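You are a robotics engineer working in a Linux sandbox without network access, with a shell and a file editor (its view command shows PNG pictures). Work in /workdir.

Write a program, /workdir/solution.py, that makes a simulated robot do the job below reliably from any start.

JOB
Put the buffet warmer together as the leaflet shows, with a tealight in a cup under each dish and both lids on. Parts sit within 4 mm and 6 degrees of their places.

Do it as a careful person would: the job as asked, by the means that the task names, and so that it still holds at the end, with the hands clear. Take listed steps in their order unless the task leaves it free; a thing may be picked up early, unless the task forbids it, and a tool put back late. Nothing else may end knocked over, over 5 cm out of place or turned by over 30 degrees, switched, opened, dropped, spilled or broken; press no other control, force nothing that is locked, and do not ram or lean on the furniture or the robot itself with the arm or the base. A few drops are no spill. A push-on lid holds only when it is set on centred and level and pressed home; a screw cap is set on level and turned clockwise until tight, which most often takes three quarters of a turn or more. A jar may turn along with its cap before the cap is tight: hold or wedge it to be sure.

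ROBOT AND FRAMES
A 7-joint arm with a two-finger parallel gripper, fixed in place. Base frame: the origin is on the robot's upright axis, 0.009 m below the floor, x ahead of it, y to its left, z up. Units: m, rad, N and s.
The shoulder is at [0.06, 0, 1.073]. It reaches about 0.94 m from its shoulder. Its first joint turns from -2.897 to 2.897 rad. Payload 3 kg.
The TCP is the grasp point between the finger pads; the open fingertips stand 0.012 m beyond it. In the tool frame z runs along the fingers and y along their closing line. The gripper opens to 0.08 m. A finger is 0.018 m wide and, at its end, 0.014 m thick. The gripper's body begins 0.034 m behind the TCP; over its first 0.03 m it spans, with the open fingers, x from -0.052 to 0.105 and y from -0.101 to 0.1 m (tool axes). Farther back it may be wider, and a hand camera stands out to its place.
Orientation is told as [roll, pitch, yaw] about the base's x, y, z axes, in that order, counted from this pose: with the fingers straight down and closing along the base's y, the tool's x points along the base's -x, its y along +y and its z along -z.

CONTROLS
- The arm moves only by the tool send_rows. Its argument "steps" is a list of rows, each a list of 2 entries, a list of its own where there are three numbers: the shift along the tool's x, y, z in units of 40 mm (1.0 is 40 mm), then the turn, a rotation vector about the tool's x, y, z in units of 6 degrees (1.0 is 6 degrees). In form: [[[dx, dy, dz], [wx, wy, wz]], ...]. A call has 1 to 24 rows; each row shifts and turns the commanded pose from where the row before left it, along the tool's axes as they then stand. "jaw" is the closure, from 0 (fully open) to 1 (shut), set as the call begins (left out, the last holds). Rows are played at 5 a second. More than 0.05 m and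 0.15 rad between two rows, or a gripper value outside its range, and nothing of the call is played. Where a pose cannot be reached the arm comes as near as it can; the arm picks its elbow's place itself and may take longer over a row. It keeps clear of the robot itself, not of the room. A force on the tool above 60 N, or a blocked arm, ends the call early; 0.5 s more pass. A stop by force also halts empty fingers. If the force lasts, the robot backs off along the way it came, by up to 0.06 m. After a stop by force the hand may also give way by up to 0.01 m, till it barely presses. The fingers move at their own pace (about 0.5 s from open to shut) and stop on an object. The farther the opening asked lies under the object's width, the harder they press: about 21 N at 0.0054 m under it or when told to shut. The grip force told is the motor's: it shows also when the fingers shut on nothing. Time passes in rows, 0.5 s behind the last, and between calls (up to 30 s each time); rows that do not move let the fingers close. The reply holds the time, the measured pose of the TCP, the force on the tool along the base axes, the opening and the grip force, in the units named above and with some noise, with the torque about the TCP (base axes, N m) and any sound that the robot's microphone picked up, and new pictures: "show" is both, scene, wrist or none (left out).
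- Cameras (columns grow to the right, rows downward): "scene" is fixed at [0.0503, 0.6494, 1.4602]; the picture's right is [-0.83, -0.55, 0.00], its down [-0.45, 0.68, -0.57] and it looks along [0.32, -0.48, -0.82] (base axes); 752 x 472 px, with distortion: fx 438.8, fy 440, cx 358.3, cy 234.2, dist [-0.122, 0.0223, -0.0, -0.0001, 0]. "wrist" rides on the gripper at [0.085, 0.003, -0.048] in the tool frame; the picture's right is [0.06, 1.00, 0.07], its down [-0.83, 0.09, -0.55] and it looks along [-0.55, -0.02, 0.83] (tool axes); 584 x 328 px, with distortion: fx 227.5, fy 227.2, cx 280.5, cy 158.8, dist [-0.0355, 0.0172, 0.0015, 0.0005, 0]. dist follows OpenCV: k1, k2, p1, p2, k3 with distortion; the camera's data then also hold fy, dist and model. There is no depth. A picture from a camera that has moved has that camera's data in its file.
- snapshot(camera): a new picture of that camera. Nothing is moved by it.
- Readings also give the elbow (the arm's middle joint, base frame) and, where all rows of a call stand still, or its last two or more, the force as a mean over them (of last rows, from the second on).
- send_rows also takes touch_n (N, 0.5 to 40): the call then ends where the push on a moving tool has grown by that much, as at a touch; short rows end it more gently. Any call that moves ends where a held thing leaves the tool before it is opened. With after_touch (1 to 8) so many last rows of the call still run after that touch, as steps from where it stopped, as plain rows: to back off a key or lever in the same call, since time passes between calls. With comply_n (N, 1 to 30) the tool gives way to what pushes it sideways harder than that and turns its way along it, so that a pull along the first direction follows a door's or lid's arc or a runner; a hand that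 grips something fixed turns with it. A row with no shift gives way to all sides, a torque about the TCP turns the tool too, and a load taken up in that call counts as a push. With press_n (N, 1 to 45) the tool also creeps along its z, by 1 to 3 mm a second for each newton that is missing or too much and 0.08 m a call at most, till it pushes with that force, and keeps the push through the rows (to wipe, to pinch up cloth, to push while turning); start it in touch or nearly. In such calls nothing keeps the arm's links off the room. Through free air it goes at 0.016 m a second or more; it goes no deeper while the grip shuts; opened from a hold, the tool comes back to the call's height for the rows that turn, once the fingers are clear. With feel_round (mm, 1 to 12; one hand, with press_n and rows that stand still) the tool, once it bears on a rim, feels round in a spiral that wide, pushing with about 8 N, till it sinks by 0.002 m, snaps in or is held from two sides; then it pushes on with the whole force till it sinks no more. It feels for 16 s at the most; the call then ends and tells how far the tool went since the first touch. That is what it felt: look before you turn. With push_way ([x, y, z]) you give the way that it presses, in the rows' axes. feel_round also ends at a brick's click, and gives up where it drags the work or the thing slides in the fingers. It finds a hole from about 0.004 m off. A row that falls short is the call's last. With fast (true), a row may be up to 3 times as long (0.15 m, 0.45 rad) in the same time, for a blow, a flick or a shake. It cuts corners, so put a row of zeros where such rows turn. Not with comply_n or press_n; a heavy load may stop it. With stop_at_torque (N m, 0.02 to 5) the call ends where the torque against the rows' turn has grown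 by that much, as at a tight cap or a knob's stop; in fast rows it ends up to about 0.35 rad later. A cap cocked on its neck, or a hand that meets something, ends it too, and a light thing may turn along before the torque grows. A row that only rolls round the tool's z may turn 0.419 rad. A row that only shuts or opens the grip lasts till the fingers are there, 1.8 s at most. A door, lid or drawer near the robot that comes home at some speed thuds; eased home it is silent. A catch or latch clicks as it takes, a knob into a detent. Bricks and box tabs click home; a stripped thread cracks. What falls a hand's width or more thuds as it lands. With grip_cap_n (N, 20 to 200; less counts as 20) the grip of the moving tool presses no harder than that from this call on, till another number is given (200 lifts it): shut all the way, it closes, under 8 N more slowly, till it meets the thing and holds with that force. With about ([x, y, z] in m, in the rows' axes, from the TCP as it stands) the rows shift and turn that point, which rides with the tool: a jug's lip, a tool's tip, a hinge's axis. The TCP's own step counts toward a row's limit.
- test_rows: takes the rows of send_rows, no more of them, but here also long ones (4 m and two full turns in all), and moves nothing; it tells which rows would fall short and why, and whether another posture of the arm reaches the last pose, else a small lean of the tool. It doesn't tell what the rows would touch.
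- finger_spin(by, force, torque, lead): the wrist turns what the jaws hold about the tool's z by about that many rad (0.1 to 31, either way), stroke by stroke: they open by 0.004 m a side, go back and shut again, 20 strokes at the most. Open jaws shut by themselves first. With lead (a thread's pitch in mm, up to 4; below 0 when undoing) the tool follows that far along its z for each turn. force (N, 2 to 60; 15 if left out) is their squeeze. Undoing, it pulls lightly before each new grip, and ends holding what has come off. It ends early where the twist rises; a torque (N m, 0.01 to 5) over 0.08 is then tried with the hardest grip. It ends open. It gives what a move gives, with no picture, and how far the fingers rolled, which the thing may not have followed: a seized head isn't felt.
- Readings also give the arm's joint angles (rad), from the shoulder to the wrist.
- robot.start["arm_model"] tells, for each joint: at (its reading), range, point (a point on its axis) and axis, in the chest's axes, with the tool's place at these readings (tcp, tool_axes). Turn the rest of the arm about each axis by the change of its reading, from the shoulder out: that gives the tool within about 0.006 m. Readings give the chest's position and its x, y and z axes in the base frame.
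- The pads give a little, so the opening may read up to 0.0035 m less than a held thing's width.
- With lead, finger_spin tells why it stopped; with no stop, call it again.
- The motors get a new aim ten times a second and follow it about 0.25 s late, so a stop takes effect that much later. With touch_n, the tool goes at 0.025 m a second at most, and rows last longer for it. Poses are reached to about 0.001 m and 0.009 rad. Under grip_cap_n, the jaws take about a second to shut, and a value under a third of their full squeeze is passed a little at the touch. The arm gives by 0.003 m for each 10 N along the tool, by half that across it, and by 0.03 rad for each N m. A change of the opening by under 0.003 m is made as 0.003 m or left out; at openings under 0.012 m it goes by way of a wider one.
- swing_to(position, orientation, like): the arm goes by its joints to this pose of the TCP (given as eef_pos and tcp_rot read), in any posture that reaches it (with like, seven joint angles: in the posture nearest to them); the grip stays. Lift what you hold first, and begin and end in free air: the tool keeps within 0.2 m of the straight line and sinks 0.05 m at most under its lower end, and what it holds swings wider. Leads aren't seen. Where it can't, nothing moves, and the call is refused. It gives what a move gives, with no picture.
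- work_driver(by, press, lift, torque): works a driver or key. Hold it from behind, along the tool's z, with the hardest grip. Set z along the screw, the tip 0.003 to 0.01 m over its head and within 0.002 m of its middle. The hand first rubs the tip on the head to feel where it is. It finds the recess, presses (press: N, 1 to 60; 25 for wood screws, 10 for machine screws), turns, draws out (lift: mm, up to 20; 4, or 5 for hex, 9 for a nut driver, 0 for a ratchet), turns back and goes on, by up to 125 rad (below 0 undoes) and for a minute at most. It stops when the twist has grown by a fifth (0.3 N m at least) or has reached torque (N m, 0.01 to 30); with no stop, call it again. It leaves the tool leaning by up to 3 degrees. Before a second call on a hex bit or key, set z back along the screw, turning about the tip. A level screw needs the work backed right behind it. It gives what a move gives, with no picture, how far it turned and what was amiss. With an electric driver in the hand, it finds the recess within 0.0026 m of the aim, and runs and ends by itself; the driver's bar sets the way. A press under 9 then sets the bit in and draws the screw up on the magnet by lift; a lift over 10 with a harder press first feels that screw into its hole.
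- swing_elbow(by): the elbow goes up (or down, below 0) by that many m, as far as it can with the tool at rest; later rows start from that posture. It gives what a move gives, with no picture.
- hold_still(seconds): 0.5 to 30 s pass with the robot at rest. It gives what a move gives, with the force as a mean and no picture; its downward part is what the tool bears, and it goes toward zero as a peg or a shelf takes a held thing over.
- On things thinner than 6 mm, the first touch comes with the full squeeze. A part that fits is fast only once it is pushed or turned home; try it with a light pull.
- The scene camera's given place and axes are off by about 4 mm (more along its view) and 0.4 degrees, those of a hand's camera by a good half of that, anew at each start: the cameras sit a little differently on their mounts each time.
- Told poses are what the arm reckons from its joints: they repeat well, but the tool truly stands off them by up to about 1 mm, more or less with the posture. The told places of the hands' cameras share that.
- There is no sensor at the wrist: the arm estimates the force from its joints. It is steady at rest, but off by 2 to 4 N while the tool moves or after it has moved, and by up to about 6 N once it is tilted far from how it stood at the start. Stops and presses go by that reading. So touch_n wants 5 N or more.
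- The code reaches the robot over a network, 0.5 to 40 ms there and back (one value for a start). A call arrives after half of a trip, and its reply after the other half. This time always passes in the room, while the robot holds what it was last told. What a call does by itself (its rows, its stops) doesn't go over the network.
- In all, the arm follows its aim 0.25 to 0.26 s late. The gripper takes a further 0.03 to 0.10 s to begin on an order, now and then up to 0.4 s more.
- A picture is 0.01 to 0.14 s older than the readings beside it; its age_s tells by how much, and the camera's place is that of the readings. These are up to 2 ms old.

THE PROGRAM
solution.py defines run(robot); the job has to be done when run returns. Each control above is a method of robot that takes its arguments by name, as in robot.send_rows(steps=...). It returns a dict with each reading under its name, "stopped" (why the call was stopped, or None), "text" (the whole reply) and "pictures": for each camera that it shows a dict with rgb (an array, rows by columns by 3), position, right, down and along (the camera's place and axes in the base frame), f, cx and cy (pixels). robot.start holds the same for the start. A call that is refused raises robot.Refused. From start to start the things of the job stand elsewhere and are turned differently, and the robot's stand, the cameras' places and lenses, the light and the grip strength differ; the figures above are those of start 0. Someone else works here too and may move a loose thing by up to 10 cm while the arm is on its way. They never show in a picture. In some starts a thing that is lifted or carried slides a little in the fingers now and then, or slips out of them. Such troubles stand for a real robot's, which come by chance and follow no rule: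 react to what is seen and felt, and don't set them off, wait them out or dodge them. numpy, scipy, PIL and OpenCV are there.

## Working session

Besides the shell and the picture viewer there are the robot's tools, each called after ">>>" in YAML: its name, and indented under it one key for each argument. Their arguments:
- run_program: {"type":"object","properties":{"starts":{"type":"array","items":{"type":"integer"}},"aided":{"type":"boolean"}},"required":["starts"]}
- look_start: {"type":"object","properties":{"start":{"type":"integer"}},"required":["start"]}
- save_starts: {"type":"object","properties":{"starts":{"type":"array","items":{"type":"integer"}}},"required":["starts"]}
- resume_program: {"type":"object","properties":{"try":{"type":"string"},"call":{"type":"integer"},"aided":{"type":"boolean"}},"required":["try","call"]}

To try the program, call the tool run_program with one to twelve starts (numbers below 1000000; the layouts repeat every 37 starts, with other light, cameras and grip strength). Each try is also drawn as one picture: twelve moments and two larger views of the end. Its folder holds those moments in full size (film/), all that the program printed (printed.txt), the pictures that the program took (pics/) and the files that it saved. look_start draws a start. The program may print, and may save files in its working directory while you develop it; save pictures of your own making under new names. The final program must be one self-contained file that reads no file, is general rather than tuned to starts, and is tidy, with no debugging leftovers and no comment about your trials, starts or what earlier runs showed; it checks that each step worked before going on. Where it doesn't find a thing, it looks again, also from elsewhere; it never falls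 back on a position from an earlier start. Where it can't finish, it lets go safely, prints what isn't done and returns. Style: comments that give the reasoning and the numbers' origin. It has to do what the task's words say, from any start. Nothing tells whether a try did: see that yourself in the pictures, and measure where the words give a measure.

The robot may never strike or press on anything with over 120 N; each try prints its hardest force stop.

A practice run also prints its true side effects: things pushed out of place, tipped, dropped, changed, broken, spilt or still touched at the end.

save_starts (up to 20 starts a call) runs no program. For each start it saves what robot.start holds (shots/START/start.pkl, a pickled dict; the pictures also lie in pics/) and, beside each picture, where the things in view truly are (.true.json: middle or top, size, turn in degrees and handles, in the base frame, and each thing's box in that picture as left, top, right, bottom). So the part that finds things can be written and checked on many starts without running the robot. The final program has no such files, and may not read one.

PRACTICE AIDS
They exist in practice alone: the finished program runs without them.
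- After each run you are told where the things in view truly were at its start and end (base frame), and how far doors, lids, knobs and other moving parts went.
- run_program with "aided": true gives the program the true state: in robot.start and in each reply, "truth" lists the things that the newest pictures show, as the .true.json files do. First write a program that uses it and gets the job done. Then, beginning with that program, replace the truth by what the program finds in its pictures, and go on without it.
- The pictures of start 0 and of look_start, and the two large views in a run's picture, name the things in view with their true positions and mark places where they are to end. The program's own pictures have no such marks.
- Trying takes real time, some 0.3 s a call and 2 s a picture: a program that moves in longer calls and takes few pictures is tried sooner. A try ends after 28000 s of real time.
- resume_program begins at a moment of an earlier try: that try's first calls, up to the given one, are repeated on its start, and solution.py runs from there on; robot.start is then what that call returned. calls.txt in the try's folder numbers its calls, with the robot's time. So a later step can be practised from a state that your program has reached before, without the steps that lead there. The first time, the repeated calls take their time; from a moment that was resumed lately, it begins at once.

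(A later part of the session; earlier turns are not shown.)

```bash
cd /workdir/dev; cat src/20_vision.py; cat x_log.py; cat build.sh
```

```text
# ------------------------------------------------------------------ seeing

# Lightness and two colour differences. The steel frame is often as light as the table,
# so colour counts for more than it would in plain RGB.
OPPONENT = np.array([[0.33, 0.34, 0.33], [1.0, -1.0, 0.0], [0.3, 0.3, -0.6]], np.float32)


class Mount:
    """How a camera truly sits against its told pose, in the camera's own axes."""

    def __init__(self, doubt_m, doubt_rad):
        self.error = np.zeros(6)
        self.doubt = np.repeat([doubt_m, doubt_rad], 3)


class View:
    """A picture with its camera. `hiders` are what rode with the hand when it was taken."""

    def __init__(self, picture, mount, hiders=()):
        self.rgb = np.asarray(picture["rgb"], np.uint8)
        self.image = cv2.GaussianBlur(self.rgb.astype(np.float32) @ OPPONENT.T, (0, 0), 0.6)
        axes = np.column_stack([picture["right"], picture["down"], picture["along"]])
        self.told = Pose(picture["position"], Rotation.from_matrix(axes).as_matrix())
        self.focal = np.array([picture["f"], picture.get("fy", picture["f"])])
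        self.centre = np.array([picture["cx"], picture["cy"]])
        self.dist = np.array(picture.get("dist", np.zeros(5)), float)
        self.size = np.array(self.rgb.shape[1::-1])
        self.mount = mount
        self.hiders = list(hiders)

    @property
    def pose(self):
        return self.told @ Pose(self.mount.error[:3], turn(self.mount.error[3:]))

    def project(self, points):
        """Pixels of these points; far outside the picture for what the lens cannot see."""
        local = self.pose.inv() @ points
        depth = np.maximum(local[..., 2], 1e-4)
        x, y = local[..., 0] / depth, local[..., 1] / depth
        r2 = x * x + y * y
        k1, k2, p1, p2, k3 = self.dist
        gain = 1 + r2 * (k1 + r2 * (k2 + r2 * k3))
        bent = np.stack([x * gain + 2 * p1 * x * y + p2 * (r2 + 2 * x * x),
                         y * gain + 2 * p2 * x * y + p1 * (r2 + 2 * y * y)], -1)
        # Well beyond the picture's corners the distortion formula folds back.
        bent[r2 > 1.5 * np.sum((self.size / 2 / self.focal) ** 2)] = -9
        return bent * self.focal + self.centre

    def inside(self, pixels, border=2):
        return ((pixels >= border) & (pixels <= self.size - 1 - border)).all(-1)

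    def sample(self, pixels, image=None, mode=cv2.INTER_LINEAR):
        image = self.image if image is None else image
        return cv2.remap(image, pixels.astype(np.float32), None, mode, borderMode=cv2.BORDER_REPLICATE)

    @cached_property
    def cues(self):
        """For each pixel: the edge through it (a complex number at twice its angle) and darkness."""
        slope = (cv2.Sobel(self.image, -1, 1, 0) + 1j * cv2.Sobel(self.image, -1, 0, 1)) / 4
        light = self.image[..., 0]
        edge = np.sum(slope ** 2, -1) / (light + 30) ** 2
        # Faint and strong edges count alike, down to twice the grain's slope of about 0.015.
        edge /= cv2.GaussianBlur(np.abs(edge), (0, 0), 1.5) + 0.03 ** 2
        dark = np.clip(2 - 2.5 * self.rgb.max(-1) / np.percentile(self.rgb.max(-1), 70), -0.5, 0.5)
        return cv2.GaussianBlur(np.dstack([edge.real, edge.imag, dark]).astype(np.float32), (0, 0), 1.1)


class Sighting:
    """The edge samples of one part that one view shows, and the edges found beside them."""

    def __init__(self, part, view, others):
        self.part, self.view = part, view
        edges, R, eye = part.shape.edges, part.pose.R, view.pose.p
        points = part.pose @ (edges[:, :3] * part.scale)
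        face, side = edges[:, 6:9] @ R.T, edges[:, 9:12] @ R.T
        face_seen = np.sum(face * (eye - points), 1) > 0
        side_seen = np.sum(side * (eye - points), 1) > 0
        close_up = (face_seen | side_seen) & (norm(part.middle() - eye) < 0.145)
        keep = np.choose(edges[:, 13].astype(int), (face_seen, face_seen != side_seen, close_up))
        keep = np.flatnonzero(keep & view.inside(view.project(points), 4))
        keep = keep[~part.blocks(points[keep], eye, -0.2 * MM)]
        for other in list(others) + view.hiders:
            if other is not part and len(keep):
                keep = keep[~other.blocks(points[keep], eye, 1.5 * MM)]
        self.index = keep
        self.shade = edges[keep, 12].copy()
        # Beyond a silhouette lies the way of both normals; beyond a crease, that of the side.
        self.outward = edges[keep, 9:12] + edges[keep, 6:9] * (face_seen != side_seen)[keep, None]
        rays = unit(points[keep] - eye)
        self.on_dark = np.zeros(len(keep), bool)
        for other in others:
            if other is not part and other.name in ("panel", "base") and len(keep):
                self.on_dark |= other.blocks(points[keep], points[keep] + 0.4 * rays, 1.5 * MM)
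        self.on_dark &= self.shade < 0
        self.shade[self.on_dark] = 0

    def points(self):
        return self.part.pose @ (self.part.shape.edges[self.index, :3] * self.part.scale)

    def match(self, reach):
        """Look up to `reach` pixels to each side of every sample for the edge that it stands for."""
        view, points, R = self.view, self.points(), self.part.pose.R
        pixels = view.project(points)
        along = view.project(points + 1e-4 * self.part.shape.edges[self.index, 3:6] @ R.T) - pixels
        # An edge that points at the camera is crowded into few pixels and counts for less.
        self.worth = np.clip(norm(along) * 50 / 4, 0.05, 1)
        along = unit(along)
        # The true edges are rounded, so from close by they may lie 0.6 mm off the model's.
        self.slack = np.maximum(0.9, 0.6 * MM * view.focal[0] / norm(points - view.pose.p))
        across = along[:, ::-1] * (1, -1)
        outward = view.project(points + 1e-4 * self.outward @ R.T) - pixels
        across *= np.where(np.sum(across * outward, 1) < 0, -1, 1)[:, None]
        steps = np.arange(-reach - 1, reach + 1.01, 0.5)
        line = pixels[:, None] + steps[:, None] * across[:, None]
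        profile = sum(view.sample(line + k * along[:, None], mode=cv2.INTER_CUBIC) for k in (-1.3, 0, 1.3)) / 3
        slope = profile[:, 2:] - profile[:, :-2]
        strength = norm(slope) / (profile[..., 0].mean(1, keepdims=True) + 30)
        strength[slope[..., 0] * self.shade[:, None] > 0] = 0
        left, mid, right = strength[:, :-2], strength[:, 1:-1], strength[:, 2:]
        steps = steps[2:-2]
        merit = np.sqrt(np.minimum(mid, 0.1)) * np.exp(-0.5 * (steps / (0.8 * reach)) ** 2)
        merit[(mid < left) | (mid <= right)] = 0
        best = np.arange(len(mid)), merit.argmax(1)
        a, b, c = left[best], mid[best], right[best]
        self.miss = steps[best[1]] + 0.25 * np.clip((c - a) / (2 * b - a - c + 1e-9), -1, 1)
        self.strength = np.where(merit[best] > 0, b, 0)
        self.across = across
        self.found = pixels + self.miss[:, None] * across
        # Grain makes slopes of about 0.01 a pixel; true edges reach 0.03 and more.
        self.sure = np.clip((self.strength - 0.008) / 0.022, 0, 1)

    def votes(self):
        """How much each sample counts, and how much of that the picture confirms."""
        self.match(2.5)
        worth = self.worth * np.where(self.on_dark, 0.3, 1)
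        return worth, worth * self.sure * np.clip(1.5 - np.abs(self.miss) / self.slack, 0, 1)

    def residuals(self):
        """Pixels by which each sample misses its edge, and their change with its place."""
        points = self.points()
        pixels = self.view.project(points[:, None] + 1e-5 * np.vstack([np.zeros(3), np.eye(3)]))
        miss = np.sum((pixels - self.found[:, None]) * self.across[:, None], -1)
        return points, miss[:, 0], (miss[:, 1:] - miss[:, :1]) / 1e-5


def sight(parts, views, others):
    found = [Sighting(part, view, others) for part in parts for view in views]
    return [s for s in found if len(s.index) >= 6]


def fit(parts, views, others, doubt, reaches=(5, 4, 3, 2, 1.5), about=None, calibrate=False):
    """Move the parts so that their edges lie on those in the views (Gauss-Newton).

    `doubt` holds how far each of the six coordinates may be off at the outset: shift and turn
    in base axes, or in the frame `about`. With `calibrate`, the parts' common size and the
    camera's mounting are fitted along with them.
    """
    count, mount = 6 * len(parts), views[0].mount
    stiffness = np.r_[np.resize(doubt, count), 0.05, mount.doubt] ** -2.0
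    drift = np.r_[np.zeros(count + 1), mount.error]
    size = count + 7 if calibrate else count
    for k, reach in enumerate(reaches):
        if k % 2 == 0:
            sightings = sight(parts, views, others)
        for s in sightings:
            s.match(reach)
        for _ in range(2):
            normal, pull = np.diag(stiffness), stiffness * drift
            for s in sightings:
                points, miss, slope = s.residuals()
                pivot, eye = about or Pose(s.part.pose.p), s.view.pose
                arm = points - pivot.p
                jacobian = np.hstack([slope @ pivot.R, np.cross(arm, slope) @ pivot.R,
                                      np.sum(slope * arm, 1, keepdims=True),
                                      -slope @ eye.R, -np.cross(points - eye.p, slope) @ eye.R])
                # Edges are found to about half a pixel; strays fade out by the square.
                weight = s.sure * s.worth / (1 + (miss / (0.2 * reach ** 1.7 + 0.3)) ** 2) ** 2 / 0.5 ** 2
                where = np.r_[6 * parts.index(s.part) + np.arange(6), count + np.arange(7)]
                normal[np.ix_(where, where)] += jacobian.T @ (jacobian * weight[:, None])
                pull[where] += jacobian.T @ (weight * miss)
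            step = -np.linalg.solve(normal[:size, :size], pull[:size])
            drift[:size] += step
            for part, move in zip(parts, step[:count].reshape(-1, 6)):
                pivot = about or Pose(part.pose.p)
                part.pose = part.pose.turned(pivot.R @ move[3:], pivot.p).shifted(pivot.R @ move[:3])
                part.scale *= 1 + (step[count] if calibrate else 0)
            mount.error = drift[count + 1:].copy()


def support(part, views, others):
    """The share of the part's visible edges that the views confirm; None if too few are in sight.

    Dark, light and plain edges count alike, so that a dish cannot pass for a lid without a knob.
    """
    hits, total = np.zeros((2, 3))
    for s in sight([part], views, others):
        worth, confirmed = s.votes()
        group = part.shape.edges[s.index, 12].astype(int) + 1
        hits += np.bincount(group, confirmed, 3)
        total += np.bincount(group, worth, 3)
    if total.sum() < 12:
        return None
    return float(np.average(hits / (total + 1), weights=np.minimum(total, 20)))


def weakest_support(part, views, others):
    """The support along the direction in space that has least of it.

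    Straight edges in the room can bear out the long sides of an outline, but not its ends;
    and a chance match in a single view bears out no depth.
    """
    hits, total = np.zeros((3, 3)), 4 * np.eye(3)
    for s in sight([part], views, others):
        worth, confirmed = s.votes()
        ways = unit(s.residuals()[2])
        hits += ways.T * confirmed @ ways
        total += ways.T * worth @ ways
    return eigh(hits, total)[0][0]


def locate(part, views, others, doubt, about=None, sinks=()):
    """The best fit of a part near its pose, and the share of its edges that bears it out.

    Rims have two edges a few millimetres apart, and a fit may take one for the other. So unless
    it is plainly right it is begun anew from either side, and has to do clearly better there.
    It is also begun from each of the `sinks` lower down.
    """
    about = about or part.pose
    # Starts that move no edge by a millimetre, 50 mm from the pivot, would end the same.
    nudges = 0.75 * np.diag(doubt)[doubt * np.repeat([1, 0.05], 3) > MM]
    best, pose = 0.0, part.pose
    starts = [about @ Pose(nudge[:3], turn(nudge[3:])) @ about.inv() @ part.pose for nudge in (*nudges, *-nudges)]
    for start in [part.pose] + starts + [part.pose.shifted(-sink * Z) for sink in sinks]:
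        trial = part.moved_to(start)
        fit([trial], views, others, doubt, about=about)
        share = support(trial, views, others)
        if share is None and start is part.pose and not len(sinks):
            return part.pose, None
        if (share or 0) > best + 0.04:
            best, pose = share, trial.pose
        if best > 0.85:
            break
    return pose, best



def relief(part, views, others):
    """How deep the darkest mark on a round part's top is, in the view that shows it best."""
    radius, height = part.shape.skin.max(0)[1:] * part.scale
    disc = lattice(np.arange(-15, 16), np.arange(-15, 16), 0) / (20 * MM)
    disc = disc[norm(disc) < 0.75]
    points = part.pose @ (disc * radius + height * Z)
    smooth = np.polynomial.polynomial.polyvander2d(disc[:, 0], disc[:, 1], (2, 2))
    depths = []
    for view in views:
        eye, pixels = view.pose.p, view.project(points)
        if (unit(eye - points[0]) @ part.pose.R[:, 2] > 0.4 and view.inside(pixels).all()
                and not any(other.blocks(points, eye, MM).any() for other in others + view.hiders)):
            light = view.sample(pixels[None], cv2.GaussianBlur(view.image[..., 0], (0, 0), 0.7))[0]
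            marks = smooth @ np.linalg.lstsq(smooth, light, rcond=None)[0] - light
            depths.append(marks.max() / (light.mean() + 10))
    # A wick or a cup's inside gives about 0.15, a bare foot 0.02; an unseen end counts as neither.
    return max(depths, default=0.05)


def true_way_up(part, views, others):
    """The outline of a cup or tealight is the same either way up, but its foot is bare."""
    flipped = part.moved_to(part.pose.turned(np.pi * part.pose.R[:, 0], part.middle()))
    return max(part, flipped, key=lambda guess: relief(guess, views, others)).pose


# ---- dev logging
import sys,pickle,time,traceback
np.set_printoptions(suppress=True,linewidth=200,precision=4)
NAMES={'warmer base':'base','top frame':'frame','side panel':'panel','burner cup':'cup','tealight':'tealight','small steel dish':'dish','small steel lid':'lid'}
LOG=[]; EV=[]; TXT=[]
def note(*a): TXT.append('%3d '%(len(LOG)-1)+' '.join(str(x) for x in a))
def strip(r): return {**r,'pictures':{k:{a:b for a,b in p.items() if a!='rgb'} for k,p in r.get('pictures',{}).items()}}
def mm(v): return (np.asarray(v)*1000).round(1).tolist()
def dump(p): return (p.name,p.pose.p,p.pose.R,p.scale)
def vs_truth(p):
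    T=[t for t in (LOG[-1][2].get('truth') or []) if NAMES.get(t['name'])==p.name]
    if not T: return ''
    t=min(T,key=lambda t:norm(t['centre']-p.middle())); return 'err %s tilt %.1f/%d'%(mm(p.middle()-t['centre']),np.degrees(p.pose.tilt),t['tilt'])
class Spy:
    def __init__(s,r): s.r=r; s.start=r.start; s.Refused=r.Refused; LOG.append(('start',{},strip(r.start)))
    def __getattr__(s,n):
        def f(**k):
            r=getattr(s.r,n)(**k); LOG.append((n,k,strip(r)))
            if r['stopped'] or n!='send_rows': note('  ',n,(r['stopped'] or '')[:70],r['eef_pos'],r['contact_force'],r['gripper_width'])
            return r
        return f
def wrap_method(cls,name):
    def deco(f):
        old=getattr(cls,name); setattr(cls,name,lambda s,*a,**k:f(old,s,*a,**k))
    return deco
@wrap_method(Scene,'picture')
def _(old,s):
    v=old(s); v.n=len(LOG)-1; return v
@wrap_method(Scene,'track')
def _(old,s,p,V,*a,**k):
    b=dump(p); sh=old(s,p,V,*a,**k); EV.append(('track',[v.n for v in V],b,dump(p),[dump(q) for q in s.others(p)],s.mount.error,a,sh))
    if sh is not None and (sys._getframe(2).f_code.co_name!='review' or sh<.65 or norm(p.pose.p-b[1])>.002): note('track',p.name,len(V),'%.2f'%sh,mm(p.pose.p-b[1]),vs_truth(p))
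    return sh
@wrap_method(Scene,'survey')
def _(old,s):
    old(s); EV.append(('survey',[0],dump(s.base),dump(s.base),[dump(q) for q in s.loose],s.mount.error)); note('survey',mm(s.mount.error),'scale %.4f table %.4f'%(s.scale,s.table),[n for n in KIT if s.missing(n)])
@wrap_method(Scene,'take_stock')
def _(old,s,*a):
    note('STOCK'); EV.append(('stock',len(LOG),a,[dump(q) for q in s.placed],[dump(q) for q in s.loose],s.mount.error)); K=s.parts; t=time.process_time(); old(s,*a); note('stock: missing',[n for n in KIT if s.missing(n)],[(p.name,vs_truth(p)) for p in s.parts if p not in K],'%.0fs'%(time.process_time()-t))
@wrap_method(Builder,'grasp')
def _(old,s,plan,*a):
    h=plan.part.pose@plan.grip.hand
    note('PICK',plan.part.name,'cost %.2f'%plan.cost,mm(plan.grip.hand.p),'lean',np.degrees(split_turn(plan.grip.hand.R)[1]).round(),'q',s.arm.posture(h)[0].round(2),plan.seat and (plan.seat.carrier.name,round(np.degrees(norm(plan.tilt))))); r=old(s,plan,*a); note('  held',s.arm.opening,s.arm.reply['grasp_force'],s.arm.joints); return r
@wrap_method(Builder,'see_hold')
def _(old,s,*a):
    p=s.held; b=s.hold; r=old(s,*a); d=s.hold@b.inv(); EV.append(('hand',[len(LOG)-1],dump(p.moved_to(s.arm.pose@b)),dump(p),[dump(q) for q in s.scene.others(p)],s.scene.mount.error))
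    note('  in hand',p.name,s.share and round(s.share,2),mm(d.p),np.degrees(rotvec(d.R)).round(1),'foot',mm(s.hold.p-b.p),s.arm.opening,vs_truth(p),'before',vs_truth(p.moved_to(s.arm.pose@b))); return r
@wrap_method(Builder,'accept')
def _(old,s,p):
    for seat in s.free_seats(p.name):
        seat=seat.pose
        if norm(seat.p-p.pose.p)<.03: note('  seat',p.name,mm(seat.R.T@(p.middle()-p.moved_to(seat).middle())),'tilt %.1f yaw %.1f'%(np.degrees(p.pose.tilt),np.degrees(wrap(p.pose.yaw-seat.yaw,np.pi))))
    return old(s,p)
@wrap_method(Builder,'is_down')
def _(old,s,g):
    r=old(s,g); note('  down',r,mm((s.arm.pose@s.hold).p-g.p),s.arm.force); return r
_run=run; _print=print
def print(*a): note(*a); _print(len(LOG)-1,*a)
def judge(spy):
    T=spy.send_rows(steps=[STILL],show='both').get('truth')
    if not T: return
    B=[t for l in LOG for t in l[2].get('truth') or [] if t['name']=='warmer base'][-1]
    b=upright([*B['centre'][:2],B['foot_top_z'][0]],np.radians(B['yaw'])); sc=[t['size'][0]/.28 for l in LOG for t in l[2].get('truth') or [] if t['name']=='top frame'][0]
    out=[]
    for nm,x in (('cup',57),('tealight',57),('panel',122),('frame',0),('dish',57),('lid',57)):
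        for l in LOG[::-1]:
            ts=[t for t in l[2].get('truth') or [] if NAMES.get(t['name'])==nm]
            if len(ts)>=KIT[nm]: break
        ds=[((b.inv()@t['centre'])*1000,t['tilt']) for t in ts]
        out.append(nm[0]+' '+' '.join('%.0f,%.0f,z%.0f'%(d[0]-np.sign(d[0])*x*sc,d[1],d[2]/sc)+('t%d'%tl if tl else '') for d,tl in ds))
    print('|'.join(out))
def run(robot):
    t=time.process_time(); spy=Spy(robot)
    try: _run(spy); judge(spy)
    except Exception: _print(traceback.format_exc()[-700:])
    note('cpu',time.process_time()-t); pickle.dump((LOG,EV),open('log.pkl','wb')); open('notes.txt','w').write('\n'.join(TXT)+'\n')
#!/bin/bash
# usage: build.sh [extra files]
cd /workdir/dev; cat src/*.py "$@" > ../solution.py; python3 -m py_compile ../solution.py && wc -l ../solution.py
```

```bash
cd /workdir; ls runs/020_start42; awk '$1>=255' runs/020_start42/notes.txt | cut -c1-260 | head -80
```

```text
calls.txt
film
film.png
log.pkl
notes.txt
pics
printed.txt
solution.py
259 track panel 2 0.79 [-0.0, -0.0, 0.0] err [-0.6, 0.6, -0.4] tilt 0.3/0
259   seat panel [-0.7, -0.1, -0.2] tilt 0.3 yaw 0.0
264 track frame 2 0.97 [0.0, -0.0, 0.0] err [-0.1, 0.3, 0.3] tilt 0.1/0
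264 PICK frame cost 0.00 [-128.2, 0.0, 17.7] lean [0. 0. 0.] q [ 0.72  0.57  0.    2.19  0.    0.38 -0.09] ('base', 0)
268 track frame 1 0.87 [-0.2, 0.2, -0.1] err [-0.3, 0.5, 0.2] tilt 0.1/0
272   held 0.0075 22.3 [ 0.641  0.565  0.072  2.194 -0.099  0.382 -0.01 ]
274   in hand frame 0.89 [0.1, 0.6, -0.2] [ 0.2 -0.   0. ] foot [0.1, 0.5, 0.4] 0.0075 err [-0.6, 0.6, 0.7] tilt 0.7/1 before err [-0.1, 0.3, 1.1] tilt 0.4/1
276    send_rows stopped in row 9: the held thing left the tool; the commanded pose is  [0.6103, 0.4881, 0.8991] [-0.5, 0.5, 0.8] 0.0
276 Setback: the part slipped out of the fingers.
278 STOCK
286 track panel 4 0.34 [0.0, 0.0, 0.0] err [0.1, 0.8, -0.4] tilt 0.1/0
286 track panel 4 0.31 [0.0, 0.0, 0.0] err [-0.7, 1.0, -0.4] tilt 0.3/0
286 track frame 4 0.23 [0.0, 0.0, 0.0] err [2.4, 5.3, 25.1] tilt 0.2/0
309 stock: missing ['panel'] [('frame', 'err [-0.1, 0.8, 0.5] tilt 0.0/0'), ('panel', 'err [-0.5, 0.6, -0.4] tilt 0.3/0')] 124s
309 Setback: a panel has not been found.
311 STOCK
343 stock: missing ['panel'] [] 111s
343 Setback: a panel has not been found.
345 STOCK
376 stock: missing ['panel'] [] 107s
376 Setback: a panel has not been found.
378 STOCK
410 stock: missing [] [('panel', 'err [-0.1, 0.2, -0.4] tilt 0.3/0')] 83s
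415 Setback: the panel cannot be made out.
417 STOCK
425 stock: missing [] [] 1s
430 track panel 2 0.91 [0.2, -0.2, -0.8] err [-1.7, 0.8, -1.8] tilt 1.3/0
430   seat panel [-0.2, -1.1, -1.6] tilt 1.3 yaw -2.4
435 Setback: the panel cannot be made out.
437 STOCK
446 stock: missing [] [] 1s
451 Setback: the panel cannot be made out.
453 STOCK
462 stock: missing [] [] 1s
467 Setback: the panel cannot be made out.
469 STOCK
478 stock: missing [] [] 1s
483 Setback: the panel cannot be made out.
485 STOCK
494 stock: missing [] [] 1s
499 Setback: the panel cannot be made out.
501 STOCK
510 stock: missing [] [] 1s
515 Setback: the panel cannot be made out.
517 STOCK
526 stock: missing [] [] 1s
531 Setback: the panel cannot be made out.
533 STOCK
542 stock: missing [] [] 1s
547 Setback: the panel cannot be made out.
549 STOCK
558 stock: missing [] [] 1s
563 Setback: the panel cannot be made out.
565 STOCK
574 stock: missing [] [] 1s
579 track panel 2 0.62 [0.8, 1.0, -0.0] err [2.3, -1.6, -2.1] tilt 4.4/0
579 Setback: the panel cannot be made out.
581 STOCK
590 stock: missing [] [] 1s
595 Setback: the panel cannot be made out.
597 STOCK
606 stock: missing [] [] 1s
611 track panel 2 0.59 [0.8, 0.6, -0.0] err [0.5, -0.2, -1.9] tilt 1.7/0
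611 Setback: the panel cannot be made out.
613 STOCK
622 stock: missing [] [] 1s
627 track base 2 0.65 [-0.3, 0.2, 0.0] err [0.2, 0.3, -0.2] tilt 0.0/0
627 Setback: the panel cannot be made out.
629 STOCK
638 stock: missing [] [] 1s
643 Setback: the panel cannot be made out.
645 STOCK
654 stock: missing [] [] 1s
659 track panel 2 0.63 [0.5, 0.3, -0.0] err [1.1, -0.8, -2.0] tilt 2.6/0
659 Setback: the panel cannot be made out.
659 Stopped, because there were too many setbacks. Not done: 1 x panel, 1 x frame, 2 x dish, 2 x lid.
662 c -1,0,z17 1,1,z17|t 1,1,z24 1,0,z24|p 0,1,z64 0,1,z64|f 2,-6,z133|d -190,-157,z33 -166,-22,z33|l -326,-14,z24 -345,-160,z24
662 cpu 596.910558545
```

```bash
cd /workdir; awk '$1>=178' runs/020_start55/notes.txt | cut -c1-260 | head -110
```

```text
181 track panel 2 0.86 [0.0, -0.0, -0.0] err [-0.4, -0.1, 0.3] tilt 0.1/0
181 PICK panel cost 0.22 [0.0, 0.0, 85.0] lean [0. 0. 0.] q [ 0.4   0.88  0.    1.38 -0.    0.88 -1.39] ('base', 0)
185 track panel 1 0.58 [0.0, 0.1, 0.0] err [-0.4, -0.0, 0.3] tilt 0.1/0
188   held 0.0029 32.3 [ 0.717  0.932 -0.424  1.367  0.426  0.934 -1.602]
190   in hand panel 0.76 [0.2, -0.1, 12.5] [-0.   0.1  0. ] foot [0.4, -0.1, 12.5] 0.0023 err [0.1, -0.4, -0.3] tilt 0.2/0 before err [-0.0, -0.2, 12.2] tilt 0.1/0
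190 Setback: the panel has slid too far to be carried.
193   down True [0.0, 0.3, 0.1] [ 1.3  0.1 -0.7]
197 STOCK
206 track panel 4 0.12 [0.0, 0.0, 0.0] err [56.1, 38.0, 0.4] tilt 0.4/0
206 stock: missing [] [('panel', 'err [0.2, 0.2, 0.0] tilt 100.0/100')] 5s
212 track panel 2 0.93 [0.0, -0.0, -0.0] err [0.4, -0.5, -0.1] tilt 0.2/0
212 PICK panel cost 0.14 [0.0, 0.0, 78.3] lean [0. 0. 0.] q [0.38 0.7  0.   1.73 0.   0.71 1.47] ('base', 0)
216 track panel 1 0.83 [0.2, -0.1, -0.0] err [0.6, -0.6, -0.1] tilt 0.2/0
219   held 0.0029 31.6 [ 1.107  0.96  -0.862  1.679  0.894  0.937  0.981]
221   in hand panel 0.85 [0.1, 0.2, -0.1] [ 0.1 -0.  -0. ] foot [0.1, 0.1, -0.1] 0.0029 err [0.6, 0.2, -0.8] tilt 0.2/0 before err [0.5, 0.0, -0.9] tilt 0.3/0
224   in hand panel 0.66 [0.3, -0.0, -0.6] [-0.  -0.1  0. ] foot [0.2, 0.0, -0.6] 0.0029 err [-0.3, -0.2, 0.6] tilt 0.0/0 before err [-0.1, 0.0, 0.0] tilt 0.1/0
224 track base 1 0.96 [0.3, 0.2, 0.0] err [-0.1, 0.4, 0.3] tilt 0.1/0
228   down True [0.2, 0.1, 0.4] [0.3 0.3 4.8]
237 track panel 2 0.90 [-0.0, 0.0, 0.0] err [0.0, 0.5, 0.2] tilt 0.2/0
237   seat panel [-1.1, 0.1, -0.0] tilt 0.2 yaw 0.2
242 track panel 2 0.87 [-0.0, 0.0, -0.0] err [0.4, 0.2, -0.2] tilt 99.9/100
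242 PICK panel cost 2.28 [-32.7, 13.2, 97.6] lean [  0. 130.  -0.] q [ 0.34  1.19  0.    1.14 -0.63  0.4  -2.39] ('board', 0)
246 track panel 1 0.70 [0.2, -0.2, 1.2] err [0.6, -0.0, 1.0] tilt 99.9/100
254   held 0.0204 32.5 [ 0.614  1.237 -0.384  1.164  0.105  0.333 -2.789]
256   in hand panel 0.56 [-0.4, -0.0, 1.8] [0.1 2.1 0.1] foot [-2.3, 0.0, 4.9] 0.0204 err [1.0, 0.5, 11.5] tilt 97.8/83 before err [0.2, 0.8, 15.0] tilt 99.9/83
261   in hand panel 0.35 [-0.0, 0.0, -0.0] [ 0.  0. -0.] foot [0.0, 0.0, 0.0] 0.0204 err [3.8, 8.3, 25.5] tilt 89.8/53 before err [3.8, 8.3, 25.5] tilt 89.8/53
261 track board 1 0.04 [0.0, 0.0, 0.0] 
261 Setback: the board is not where it was.
268   down True [0.4, 0.6, -0.1] [0.5 2.1 0.2]
272 STOCK
281 track panel 4 0.97 [-1.8, -0.5, -15.9] err [-0.2, -0.0, -0.3] tilt 93.9/94
281 stock: missing [] [] 1s
286 track panel 2 0.90 [-0.0, -0.0, 0.0] err [0.1, 0.4, -0.1] tilt 93.9/94
286 PICK panel cost 2.74 [32.7, 13.2, 97.6] lean [  0. 130.  -0.] q [ 0.38  1.27  0.    1.05 -0.65  0.25 -2.23] ('board', 0)
290 track panel 1 0.76 [0.0, -0.1, 0.4] err [0.2, 0.3, 0.2] tilt 93.9/94
296 Setback: the hand met something on its way to the panel.
298 STOCK
300 Setback: the hand's aim is out of reach.
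302 STOCK
304 Setback: the hand's aim is out of reach.
306 STOCK
307 Setback: the hand's aim is out of reach.
309 STOCK
311 Setback: the hand's aim is out of reach.
313 STOCK
315 Setback: the hand's aim is out of reach.
317 STOCK
319 Setback: the hand's aim is out of reach.
321 STOCK
323 Setback: the hand's aim is out of reach.
325 STOCK
326 Setback: the hand's aim is out of reach.
328 STOCK
330 Setback: the hand's aim is out of reach.
332 STOCK
334 Setback: the hand's aim is out of reach.
336 STOCK
337 Setback: the hand's aim is out of reach.
339 STOCK
341 Setback: the hand's aim is out of reach.
343 STOCK
344 Setback: the hand's aim is out of reach.
346 STOCK
347 Setback: the hand's aim is out of reach.
349 STOCK
351 Setback: the hand's aim is out of reach.
353 STOCK
354 Setback: the hand's aim is out of reach.
354 Stopped, because there were too many setbacks. Not done: 1 x panel, 1 x frame, 2 x dish, 2 x lid.
357 c 0,-0,z18 0,-0,z18|t -0,0,z25 -0,0,z25|p -2,1,z63t2 204,78,z7t94|f 21,-168,z16|d -339,11,z33 -159,-148,z33|l -184,-3,z25 -312,-134,z25
357 cpu 62.028299566
```

```bash
cd /workdir/dev; cat ev.py sub.py mkresume.py x_resume.py x_fresh.py h_panel.py
```

```text
from lib import *
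from PIL import Image
class Run:
    def __init__(s,run):
        s.dir=f'/workdir/runs/{run}'; s.LOG,s.EV=pickle.load(open(s.dir+'/log.pkl','rb'))
        s.files=dict(zip([n for n,l in enumerate(s.LOG) if 'wrist' in l[2]['pictures']],sorted(glob.glob(s.dir+'/pics/*_wrist.png'),key=lambda f:int(os.path.basename(f).split('_')[0]))))
    def pose(s,n):
        r=s.LOG[n][2]; return Pose(r['eef_pos'],Rotation.from_euler('xyz',r['tcp_rot']).as_matrix()@DOWN)
    def view(s,n,err):
        r=s.LOG[n][2]; p=dict(r['pictures']['wrist']); p['rgb']=np.array(Image.open(s.files[n]).convert('RGB'))
        m=Mount(3*MM,.005); m.error=np.array(err); h=s.pose(n)
        v=View(p,m,[Part('finger',h@upright(side*r['gripper_width']/2*Y,yaw)) for side,yaw in ((1,0),(-1,np.pi))]); v.n=n; return v
    def event(s,kind,n,name=None):
        return [e for e in s.EV if e[0]==kind and e[1][-1]==n and (name is None or e[2][0]==name)][0]
    def truth(s,n,p):
        T=[t for t in (s.LOG[n][2].get('truth') or []) if NAMES.get(t['name'])==p.name]
        return min(T,key=lambda t:norm(t['centre']-p.middle())) if T else None
if os.path.exists('/workdir/view/ev.png'): os.remove('/workdir/view/ev.png')
def P(d): return Part(d[0],Pose(d[1],d[2]),d[3])
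def save(im,name): Image.fromarray(im).save(f'/workdir/view/{name}.png')
if __name__=='__main__':
    ims=[]
    for a in sys.argv[1:]:
        run,kind,n,*nm=a.split(':'); R=Run(run); e=R.event(kind,int(n),*nm); p=P(e[3]); O=[P(d) for d in e[4]]
        for m in e[1]: ims.append(draw(R.view(m,e[5]),[p],O,k=1.5))
    if len(ims)%2: ims.append(ims[0]*0)
    save(np.vstack([np.hstack(ims[i:i+2]) for i in range(0,len(ims),2)]),'ev')
def sub(f,*pairs):
    s=open(f).read()
    for a,b in zip(pairs[::2],pairs[1::2]):
        assert s.count(a)==1,(f,a,s.count(a))
        s=s.replace(a,b)
    open(f,'w').write(s)
def span(f,a,b,new):
    s=open(f).read(); i=s.index(a); j=s.index(b,i+1) if b else len(s)
    open(f,'w').write(s[:i]+new+s[j:])
# usage: mkresume.py RUN CALL [extra python appended in the hook]  -> x_resume.py ; state is that of the last event at or before CALL
from ev import *
import base64,zlib,types
def state(run,call,first=None):
    R=Run(first or run); e=R.EV[0]; ns=sorted(R.files)[1:12]; V=[R.view(n,e[5]) for n in ns]
    Sc=Scene(types.SimpleNamespace(shoulder=np.array([.06,0,1.07]))); Sc.add(P(e[2])); Sc.loose=[P(d) for d in e[4]]; Sc.scale=Sc.base.scale; Sc.table=Sc.base.pose.p[2]
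    Sc.find_fixtures(Sc.whole_table(V)); parts=[e[2]]+e[4]; spot=None
    for v in Run(run).EV:
        if v[0] in('track','hand') and v[1][-1]<=call: parts=[v[3]]+v[4]; spot=None
        if v[0]=='stock' and v[1]-1<=call: parts=v[3]+v[4]; spot=v[2][0]
    start={k:v for k,v in R.LOG[0][2].items() if k not in('truth','text')}
    return dict(start=start,parts=parts,fixtures=[(p.name,p.pose.p,p.pose.R,p.scale) for p in Sc.fixtures],error=e[5],table=Sc.table,spot=spot)
RESTORE='''
def restore(robot,ST):
    now=robot.start; robot.start=ST['start']; b=Builder(robot); b.arm.take(now); s=b.scene
    mk=lambda d:Part(d[0],Pose(d[1],d[2]),d[3])
    for d in sorted(ST['parts'],key=lambda d:d[0]!='base'): s.add(mk(d))
    s.fixtures=[mk(d) for d in ST['fixtures']]; s.mount.error=ST['error']; s.table=ST['table']; s.scale=s.base.scale
    for name in STEPS:
        for p in list(s.loose):
            if p.name==name: b.accept(p)
    b.spot=s.base.middle() if ST['spot'] is None else ST['spot']
    return b
'''
exec(RESTORE)
if __name__=='__main__':
    ST=state(sys.argv[1],int(sys.argv[2]),*sys.argv[3:])
    open('x_resume.py','w').write('\nimport base64,zlib\nST=pickle.loads(zlib.decompress(base64.b64decode(%r)))\n'%base64.b64encode(zlib.compress(pickle.dumps(ST)))+RESTORE+'''
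def run(robot):
    spy=Spy(robot); b=restore(spy,ST); s=b.scene
    EV.append(('survey',[0],dump(s.base),dump(s.base),[dump(q) for q in s.loose],s.mount.error))
    try: hook(b); judge(spy)
    except Exception: _print(traceback.format_exc()[-700:])
    pickle.dump((LOG,EV),open('log.pkl','wb')); open('notes.txt','w').write('\\n'.join(TXT)+'\\n')
def upto(b,last,most=5):
    global MOST_SETBACKS; MOST_SETBACKS=most
    old=b.lacking; names=list(STEPS)[:list(STEPS).index(last)+1]
    b.lacking=lambda:{k:v for k,v in old().items() if k in names}
    b.build(); b.withdraw()
''')

import base64,zlib
ST=pickle.loads(zlib.decompress(base64.b64decode(b'eJyNWHlcE9cTJ5EAHvBTxJuPJyKgIigeVfAhHktFDsUDaRGXZCHBkITNBgIiChYPulAqq1bEA6kXgoJYFLQ+wFsRLUU5RUAIV7m0Vaw/8bfJgj9pIfD+SGYzM2++M7PvO7vZpXmwdaSGau2gTEiOlEBxglKK2lJCLJFgPMqJ5HCFYu42CtHoWqQ2hnl7SsRSyoMyQUCFZPGH0B81EHhydqXuBP8ABLSVTX1au9UOI7UJrsQTFxMqw273fwsYqcsViwiUS3h6i3Eu1q/5sEBcICU8CTHuL+vfWtcHF9Cp4J6BAh7BpxBwhXCNfuPoSw71wVGppCsmAjKPKFccOcxXLBARk1GRjxBjcoRJhsk6lsYNCCzu2h3+FEvc8A39G7HVnHhtbVPEJAR+F1yFXDTYTqc/3MuxoD0JgWl8PHXy7XiM5GBCL3EgU66DR2207ztsQcD4BdVNhstnI+Ctu3L3GRipx+VjUmIyXVkBIRCLGPtuM/jZvn0me9jXWVswcghjj8oZmCrztj7r0KNM/7LDeq9itx2GkToSAZeQ4XQs5lbhYiJMJep8BkyOFsn8JEHmnlwxjpn7yYSEAMVxNIgih3niGN1jKYHLuAQVS5EclSVFaot4jEks5aARQS1neVF7qXWUiQPLYVAExZ9KcnhEkARTurC9F1H79zHaQSTLmnJyclr9iV6qDwcNgvLav3ysdv64taUT8sCuq7bh1fdqQJ6Hw31tm3eAotUkBxf48AmKP4VvpIzGN/4yljntPSUV5//Y3AhbmrK/mra6CnQXQuWtyRMHitQ4D101XcaOKwf6u7MfJqxUAHn8qWmZ/62CTGhUKBb5qPH+oeb1pALx75DxroCvU122xQU2Mt4sbwqx9U+fp1wkmyunrwK/y6PXY/oqiL7y67p52d7KK/+L3spFI6bPSS8xOUxMkwZjS51kwyxY9j7U9waRCA482mkPdzjC2csNm6oXrIY90uf4iXmYkCK1cJQnQGmBg/pgnlL65MSrTkeQjOSoDuY/7oq+U17UkctL2loMBk84vsX00Ul4bWJE09pr7QPs1YrvhXUfzqdBbou73dL6VvDrukNTomUJcEC9ksWO1dyo1wTmvDDSCjuYDjLefCyUN1SCgfVKFbm9Etz5wTJw9pSdwPFNtCth1KQKzbdHbCWsrm6oOuXPsEZXp3gLmN4wnZLoMLr+OiUQt0U8WJ8GC2di46rdAgE6d4OF2fl5YI4okXWDs26gnfqZISmZjByM4n6ejJ2yXWyU6KI61vQjzSESmuqGHTtm5fYYgUc0Z5NmK51oqjP8O7mkfikCI54kPT6+u4Zmh6E5gtwlQTTV+Q0e8zzjG5rqcJo3sW46ytZS6O+OsStBbLsEFc3AD6exnRlHIhDQJWB924Ks/Jb/WKfXIrY6DuE7E04+UWMLq0XLk4KuX6RtO20MczTqGFtd8wPOU3cMQmw1jh242qlzieYyjkRJ8Z9J86KSwide64M0+1HD5B9/c1ryeAEC5GZHLG7qNiOg4Mmy1/pFUsb74Fw0ZELp2i84tRCmfbNp6QVGXfy7e8Te2AoExm1zSX29PR0B997jyMpFrQNSV/hXCFLsbtPD1350m1ZUJj3coiOVv9FJaqJywefBoIbaVRud/2tz+tMQuiWtXULPHIuU0+59GQJih1ZWFOzLR0Dz7bkPN53dy3hfpsU9uTNo74aq1P0naSFcdDjK+eUSRt1ID65Zp4MRmGK9YISVZiMCq6yeJ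6A17xh12voHEW1iAe3dbELWDUr9R/nNugbfZ+Tw/0NJSyoU8Jjxt59ZGDmIfuqgeq8OpGZZH/8DpmHkYEIsFnp+OTq7d0Vgd8BugSlB96+9j051KOnTxpHQD1aqUCZKWUSfut7ZZWbPMcef0+uQK2DVsm/ZV4ETMNvFVrcEROtt9JiuVa9ir172dRi0Z4A720fvuzE7jlDAZcPnScfkKYDh6cV340rlsHWvo2RxngJa/NXpn0zrU1dqzKrIcAQNLmGh7MN+MHuvua2pCwHS3VL3Fn9qZZBMovvDRYUoTo/vgcRfrjM0hleiF06776GtCJqXNL1QKdZHrS7TldjVIcE1dF+AX0Tn2DYBFSC/EmXV5tSprcQNOs/16WMr/SoU8MLGQ7OneSngybQxIyIvO4DX3CgbIy8F0BGa7BTS+hAdXoBvuTOItpB7VLSOhEsDHTE3/Q3gzzMiu87uPO8rkQ7iyiRqgLodnORRceYlOCtZ89b9zzIQMJ2U3B2mvmVKoKPfmd1bMaUF3FsQsOG36Gew9EOZsYapDSRNtfdh0c/ALssLBo8nt4CF0Y780No9UBM+9Bhu5A/yTxlcQ20jwKUtbZkhXwLlF/cN0mvcqPbksFJA7GEV2IdUArlBk3i+bv8gK72MDy9yVoALR8tXVLYpgGTDnqL3I91A8AyDj8vaFFAzJjmiyEkBrhhrJOWN+h5uJK6XftodAU8lHtHMytwFWmZwXVf1qKYOgaFCNQ8ASrT2utQ4SWgpODv9U4pHUCVYdWtRif6c/tEOcT4vj3hYCzo+ZtakiOqggeDK9ccbw8CfrHVbh4rrQE6Cp7U/rb+xo7M9YTwO28tF8YZXedCOHTf6UHk44NfOcD/Zo6Rv+gY5w0yymbr2ElgZx6+9U1MGFvJ+Tiqe1T9IcpveCsWSWjDkgN6ug2110Mt2V2LdCxSmbM8z47XVgVzLoI3VtD4kN6/1vxeDYbRzdULjqyBg0GkdUzrUG+j63QnP7waZw7/dy9nieOOon7rDFVm0f+rfhYWg43L20brC58D6E+dlQz+Hi/azN52QtvUF2QjjOI/YivIqGGoDP+bau8KisSec68urQEx6o3U5rR+5yim+6JUL9L7C3hny9WJo/vTGedt7btAgslj0scftoHw84qtBeuviorE73l0H/iEPVr2oUoDYO16Hl7LVV1mJ9Of4zbqboQIEz88JzwxTQGranYuKaGsgsAp1OBGmAHfSztxZSetn1Q8zj4EB4HSSiXvWCn9Y60ANySj0g+tXW8lefonUdxJLQ6NvnAu2HVJEZ0XAeQ9O2wQtqwEtpnjVtQHgtJ7Knjh4bx5cc2k+p8WyFf660HreqVIuzCzX8863bAVBjncve9J6aceUVNNLAWDN1yMehrrK4R8K7cG+Ieug/KePKSU96YoenGoKGjyqtab97k1QmtyRc5s+W0UJZq1tAwDK9TrO6TSphQ3uo51cWPVw83jRmshf3MGzN6vHurLqgZ5e5kulPiwWkz8xXAiyM15SfmdXA9NxMee5ZZvAEpb1qB6t912stqB/GeZNvzX1CehIPPDJlawBSzIzhPkDwPlt1PYYi5ENMNny1Xhh1SvYcaYKxwIEICFs4jlu1Svgk1sgtaH1tudfFdehXrDj0YV4kacYaDe92697yhjE/vb+UFuPgqod6/SJHpuVws6Xna0D1d8Hf8uOegGM88J+n3u//1E1ZYSTX8iZGvB8jzf63NkVNlfLDdv962Gwz57iJvqbb1QdnLdBAq1OtetvO1MDI2fOJcozvWDkmMQXzTRE08nGa/fLhLBPJqDf7b0FcubdnnlC8RKjeF93x206FSzkaGTS6Wpw5afcKGn2U6BlcLQx7Bf1qdB+9oHYTf1jtB38YfrhtB21oK1s8wnTCDtgf2n5wtQdtfCE29UNSn1hiVsoGeYCNx+73Gb3ei0cma2YUD9kEXg64vGRTvWkpi3EUG8h1tfcUKI/VpBYdsqhClwNXvb2yYcakIe9NQ4o6h+9/gS/Z7L5zeBu0rZvjI1KAUiptBp1bAs4d+6WeJ5RKbzCc5kvpfUuN92m2vh7gMSo8pKMZ87wNCEIkqdy4bTmN286utA7sJR152A4LsZ7garFvPZZjJnI3ZL1BAXzw6v9XXEUDo8q80ByFoP1ehaKxQ0WoApb8RWW/i0Yd3WTZ4e7pOuvBgL1EtK8riqQ9a/x3FvZdUyBSE2pRExQTjLz/wHX9WHd')))

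def restore(robot,ST):
    now=robot.start; robot.start=ST['start']; b=Builder(robot); b.arm.take(now); s=b.scene
    mk=lambda d:Part(d[0],Pose(d[1],d[2]),d[3])
    for d in sorted(ST['parts'],key=lambda d:d[0]!='base'): s.add(mk(d))
    s.fixtures=[mk(d) for d in ST['fixtures']]; s.mount.error=ST['error']; s.table=ST['table']; s.scale=s.base.scale
    for name in STEPS:
        for p in list(s.loose):
            if p.name==name: b.accept(p)
    b.spot=s.base.middle() if ST['spot'] is None else ST['spot']
    return b

def run(robot):
    spy=Spy(robot); b=restore(spy,ST); s=b.scene
    EV.append(('survey',[0],dump(s.base),dump(s.base),[dump(q) for q in s.loose],s.mount.error))
    try: hook(b); judge(spy)
    except Exception: _print(traceback.format_exc()[-700:])
    pickle.dump((LOG,EV),open('log.pkl','wb')); open('notes.txt','w').write('\n'.join(TXT)+'\n')
def upto(b,last,most=5):
    global MOST_SETBACKS; MOST_SETBACKS=most
    old=b.lacking; names=list(STEPS)[:list(STEPS).index(last)+1]
    b.lacking=lambda:{k:v for k,v in old().items() if k in names}
    b.build(); b.withdraw()

def run(robot):
    spy=Spy(robot); spy.start={**spy.start,**spy.send_rows(steps=[STILL],show='both')}; b=Builder(spy)
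    try: hook(b); judge(spy)
    except Exception: _print(traceback.format_exc()[-700:])
    pickle.dump((LOG,EV),open('log.pkl','wb')); open('notes.txt','w').write('\n'.join(TXT)+'\n')
def upto(b,last,most=6):
    global MOST_SETBACKS; MOST_SETBACKS=most
    names=list(STEPS)[:list(STEPS).index(last)+1]
    b.lacking=lambda:{k:v for k,v in Builder.lacking(b).items() if k in names}
    b.build(); b.withdraw()
def hook(b): upto(b,'panel')
```

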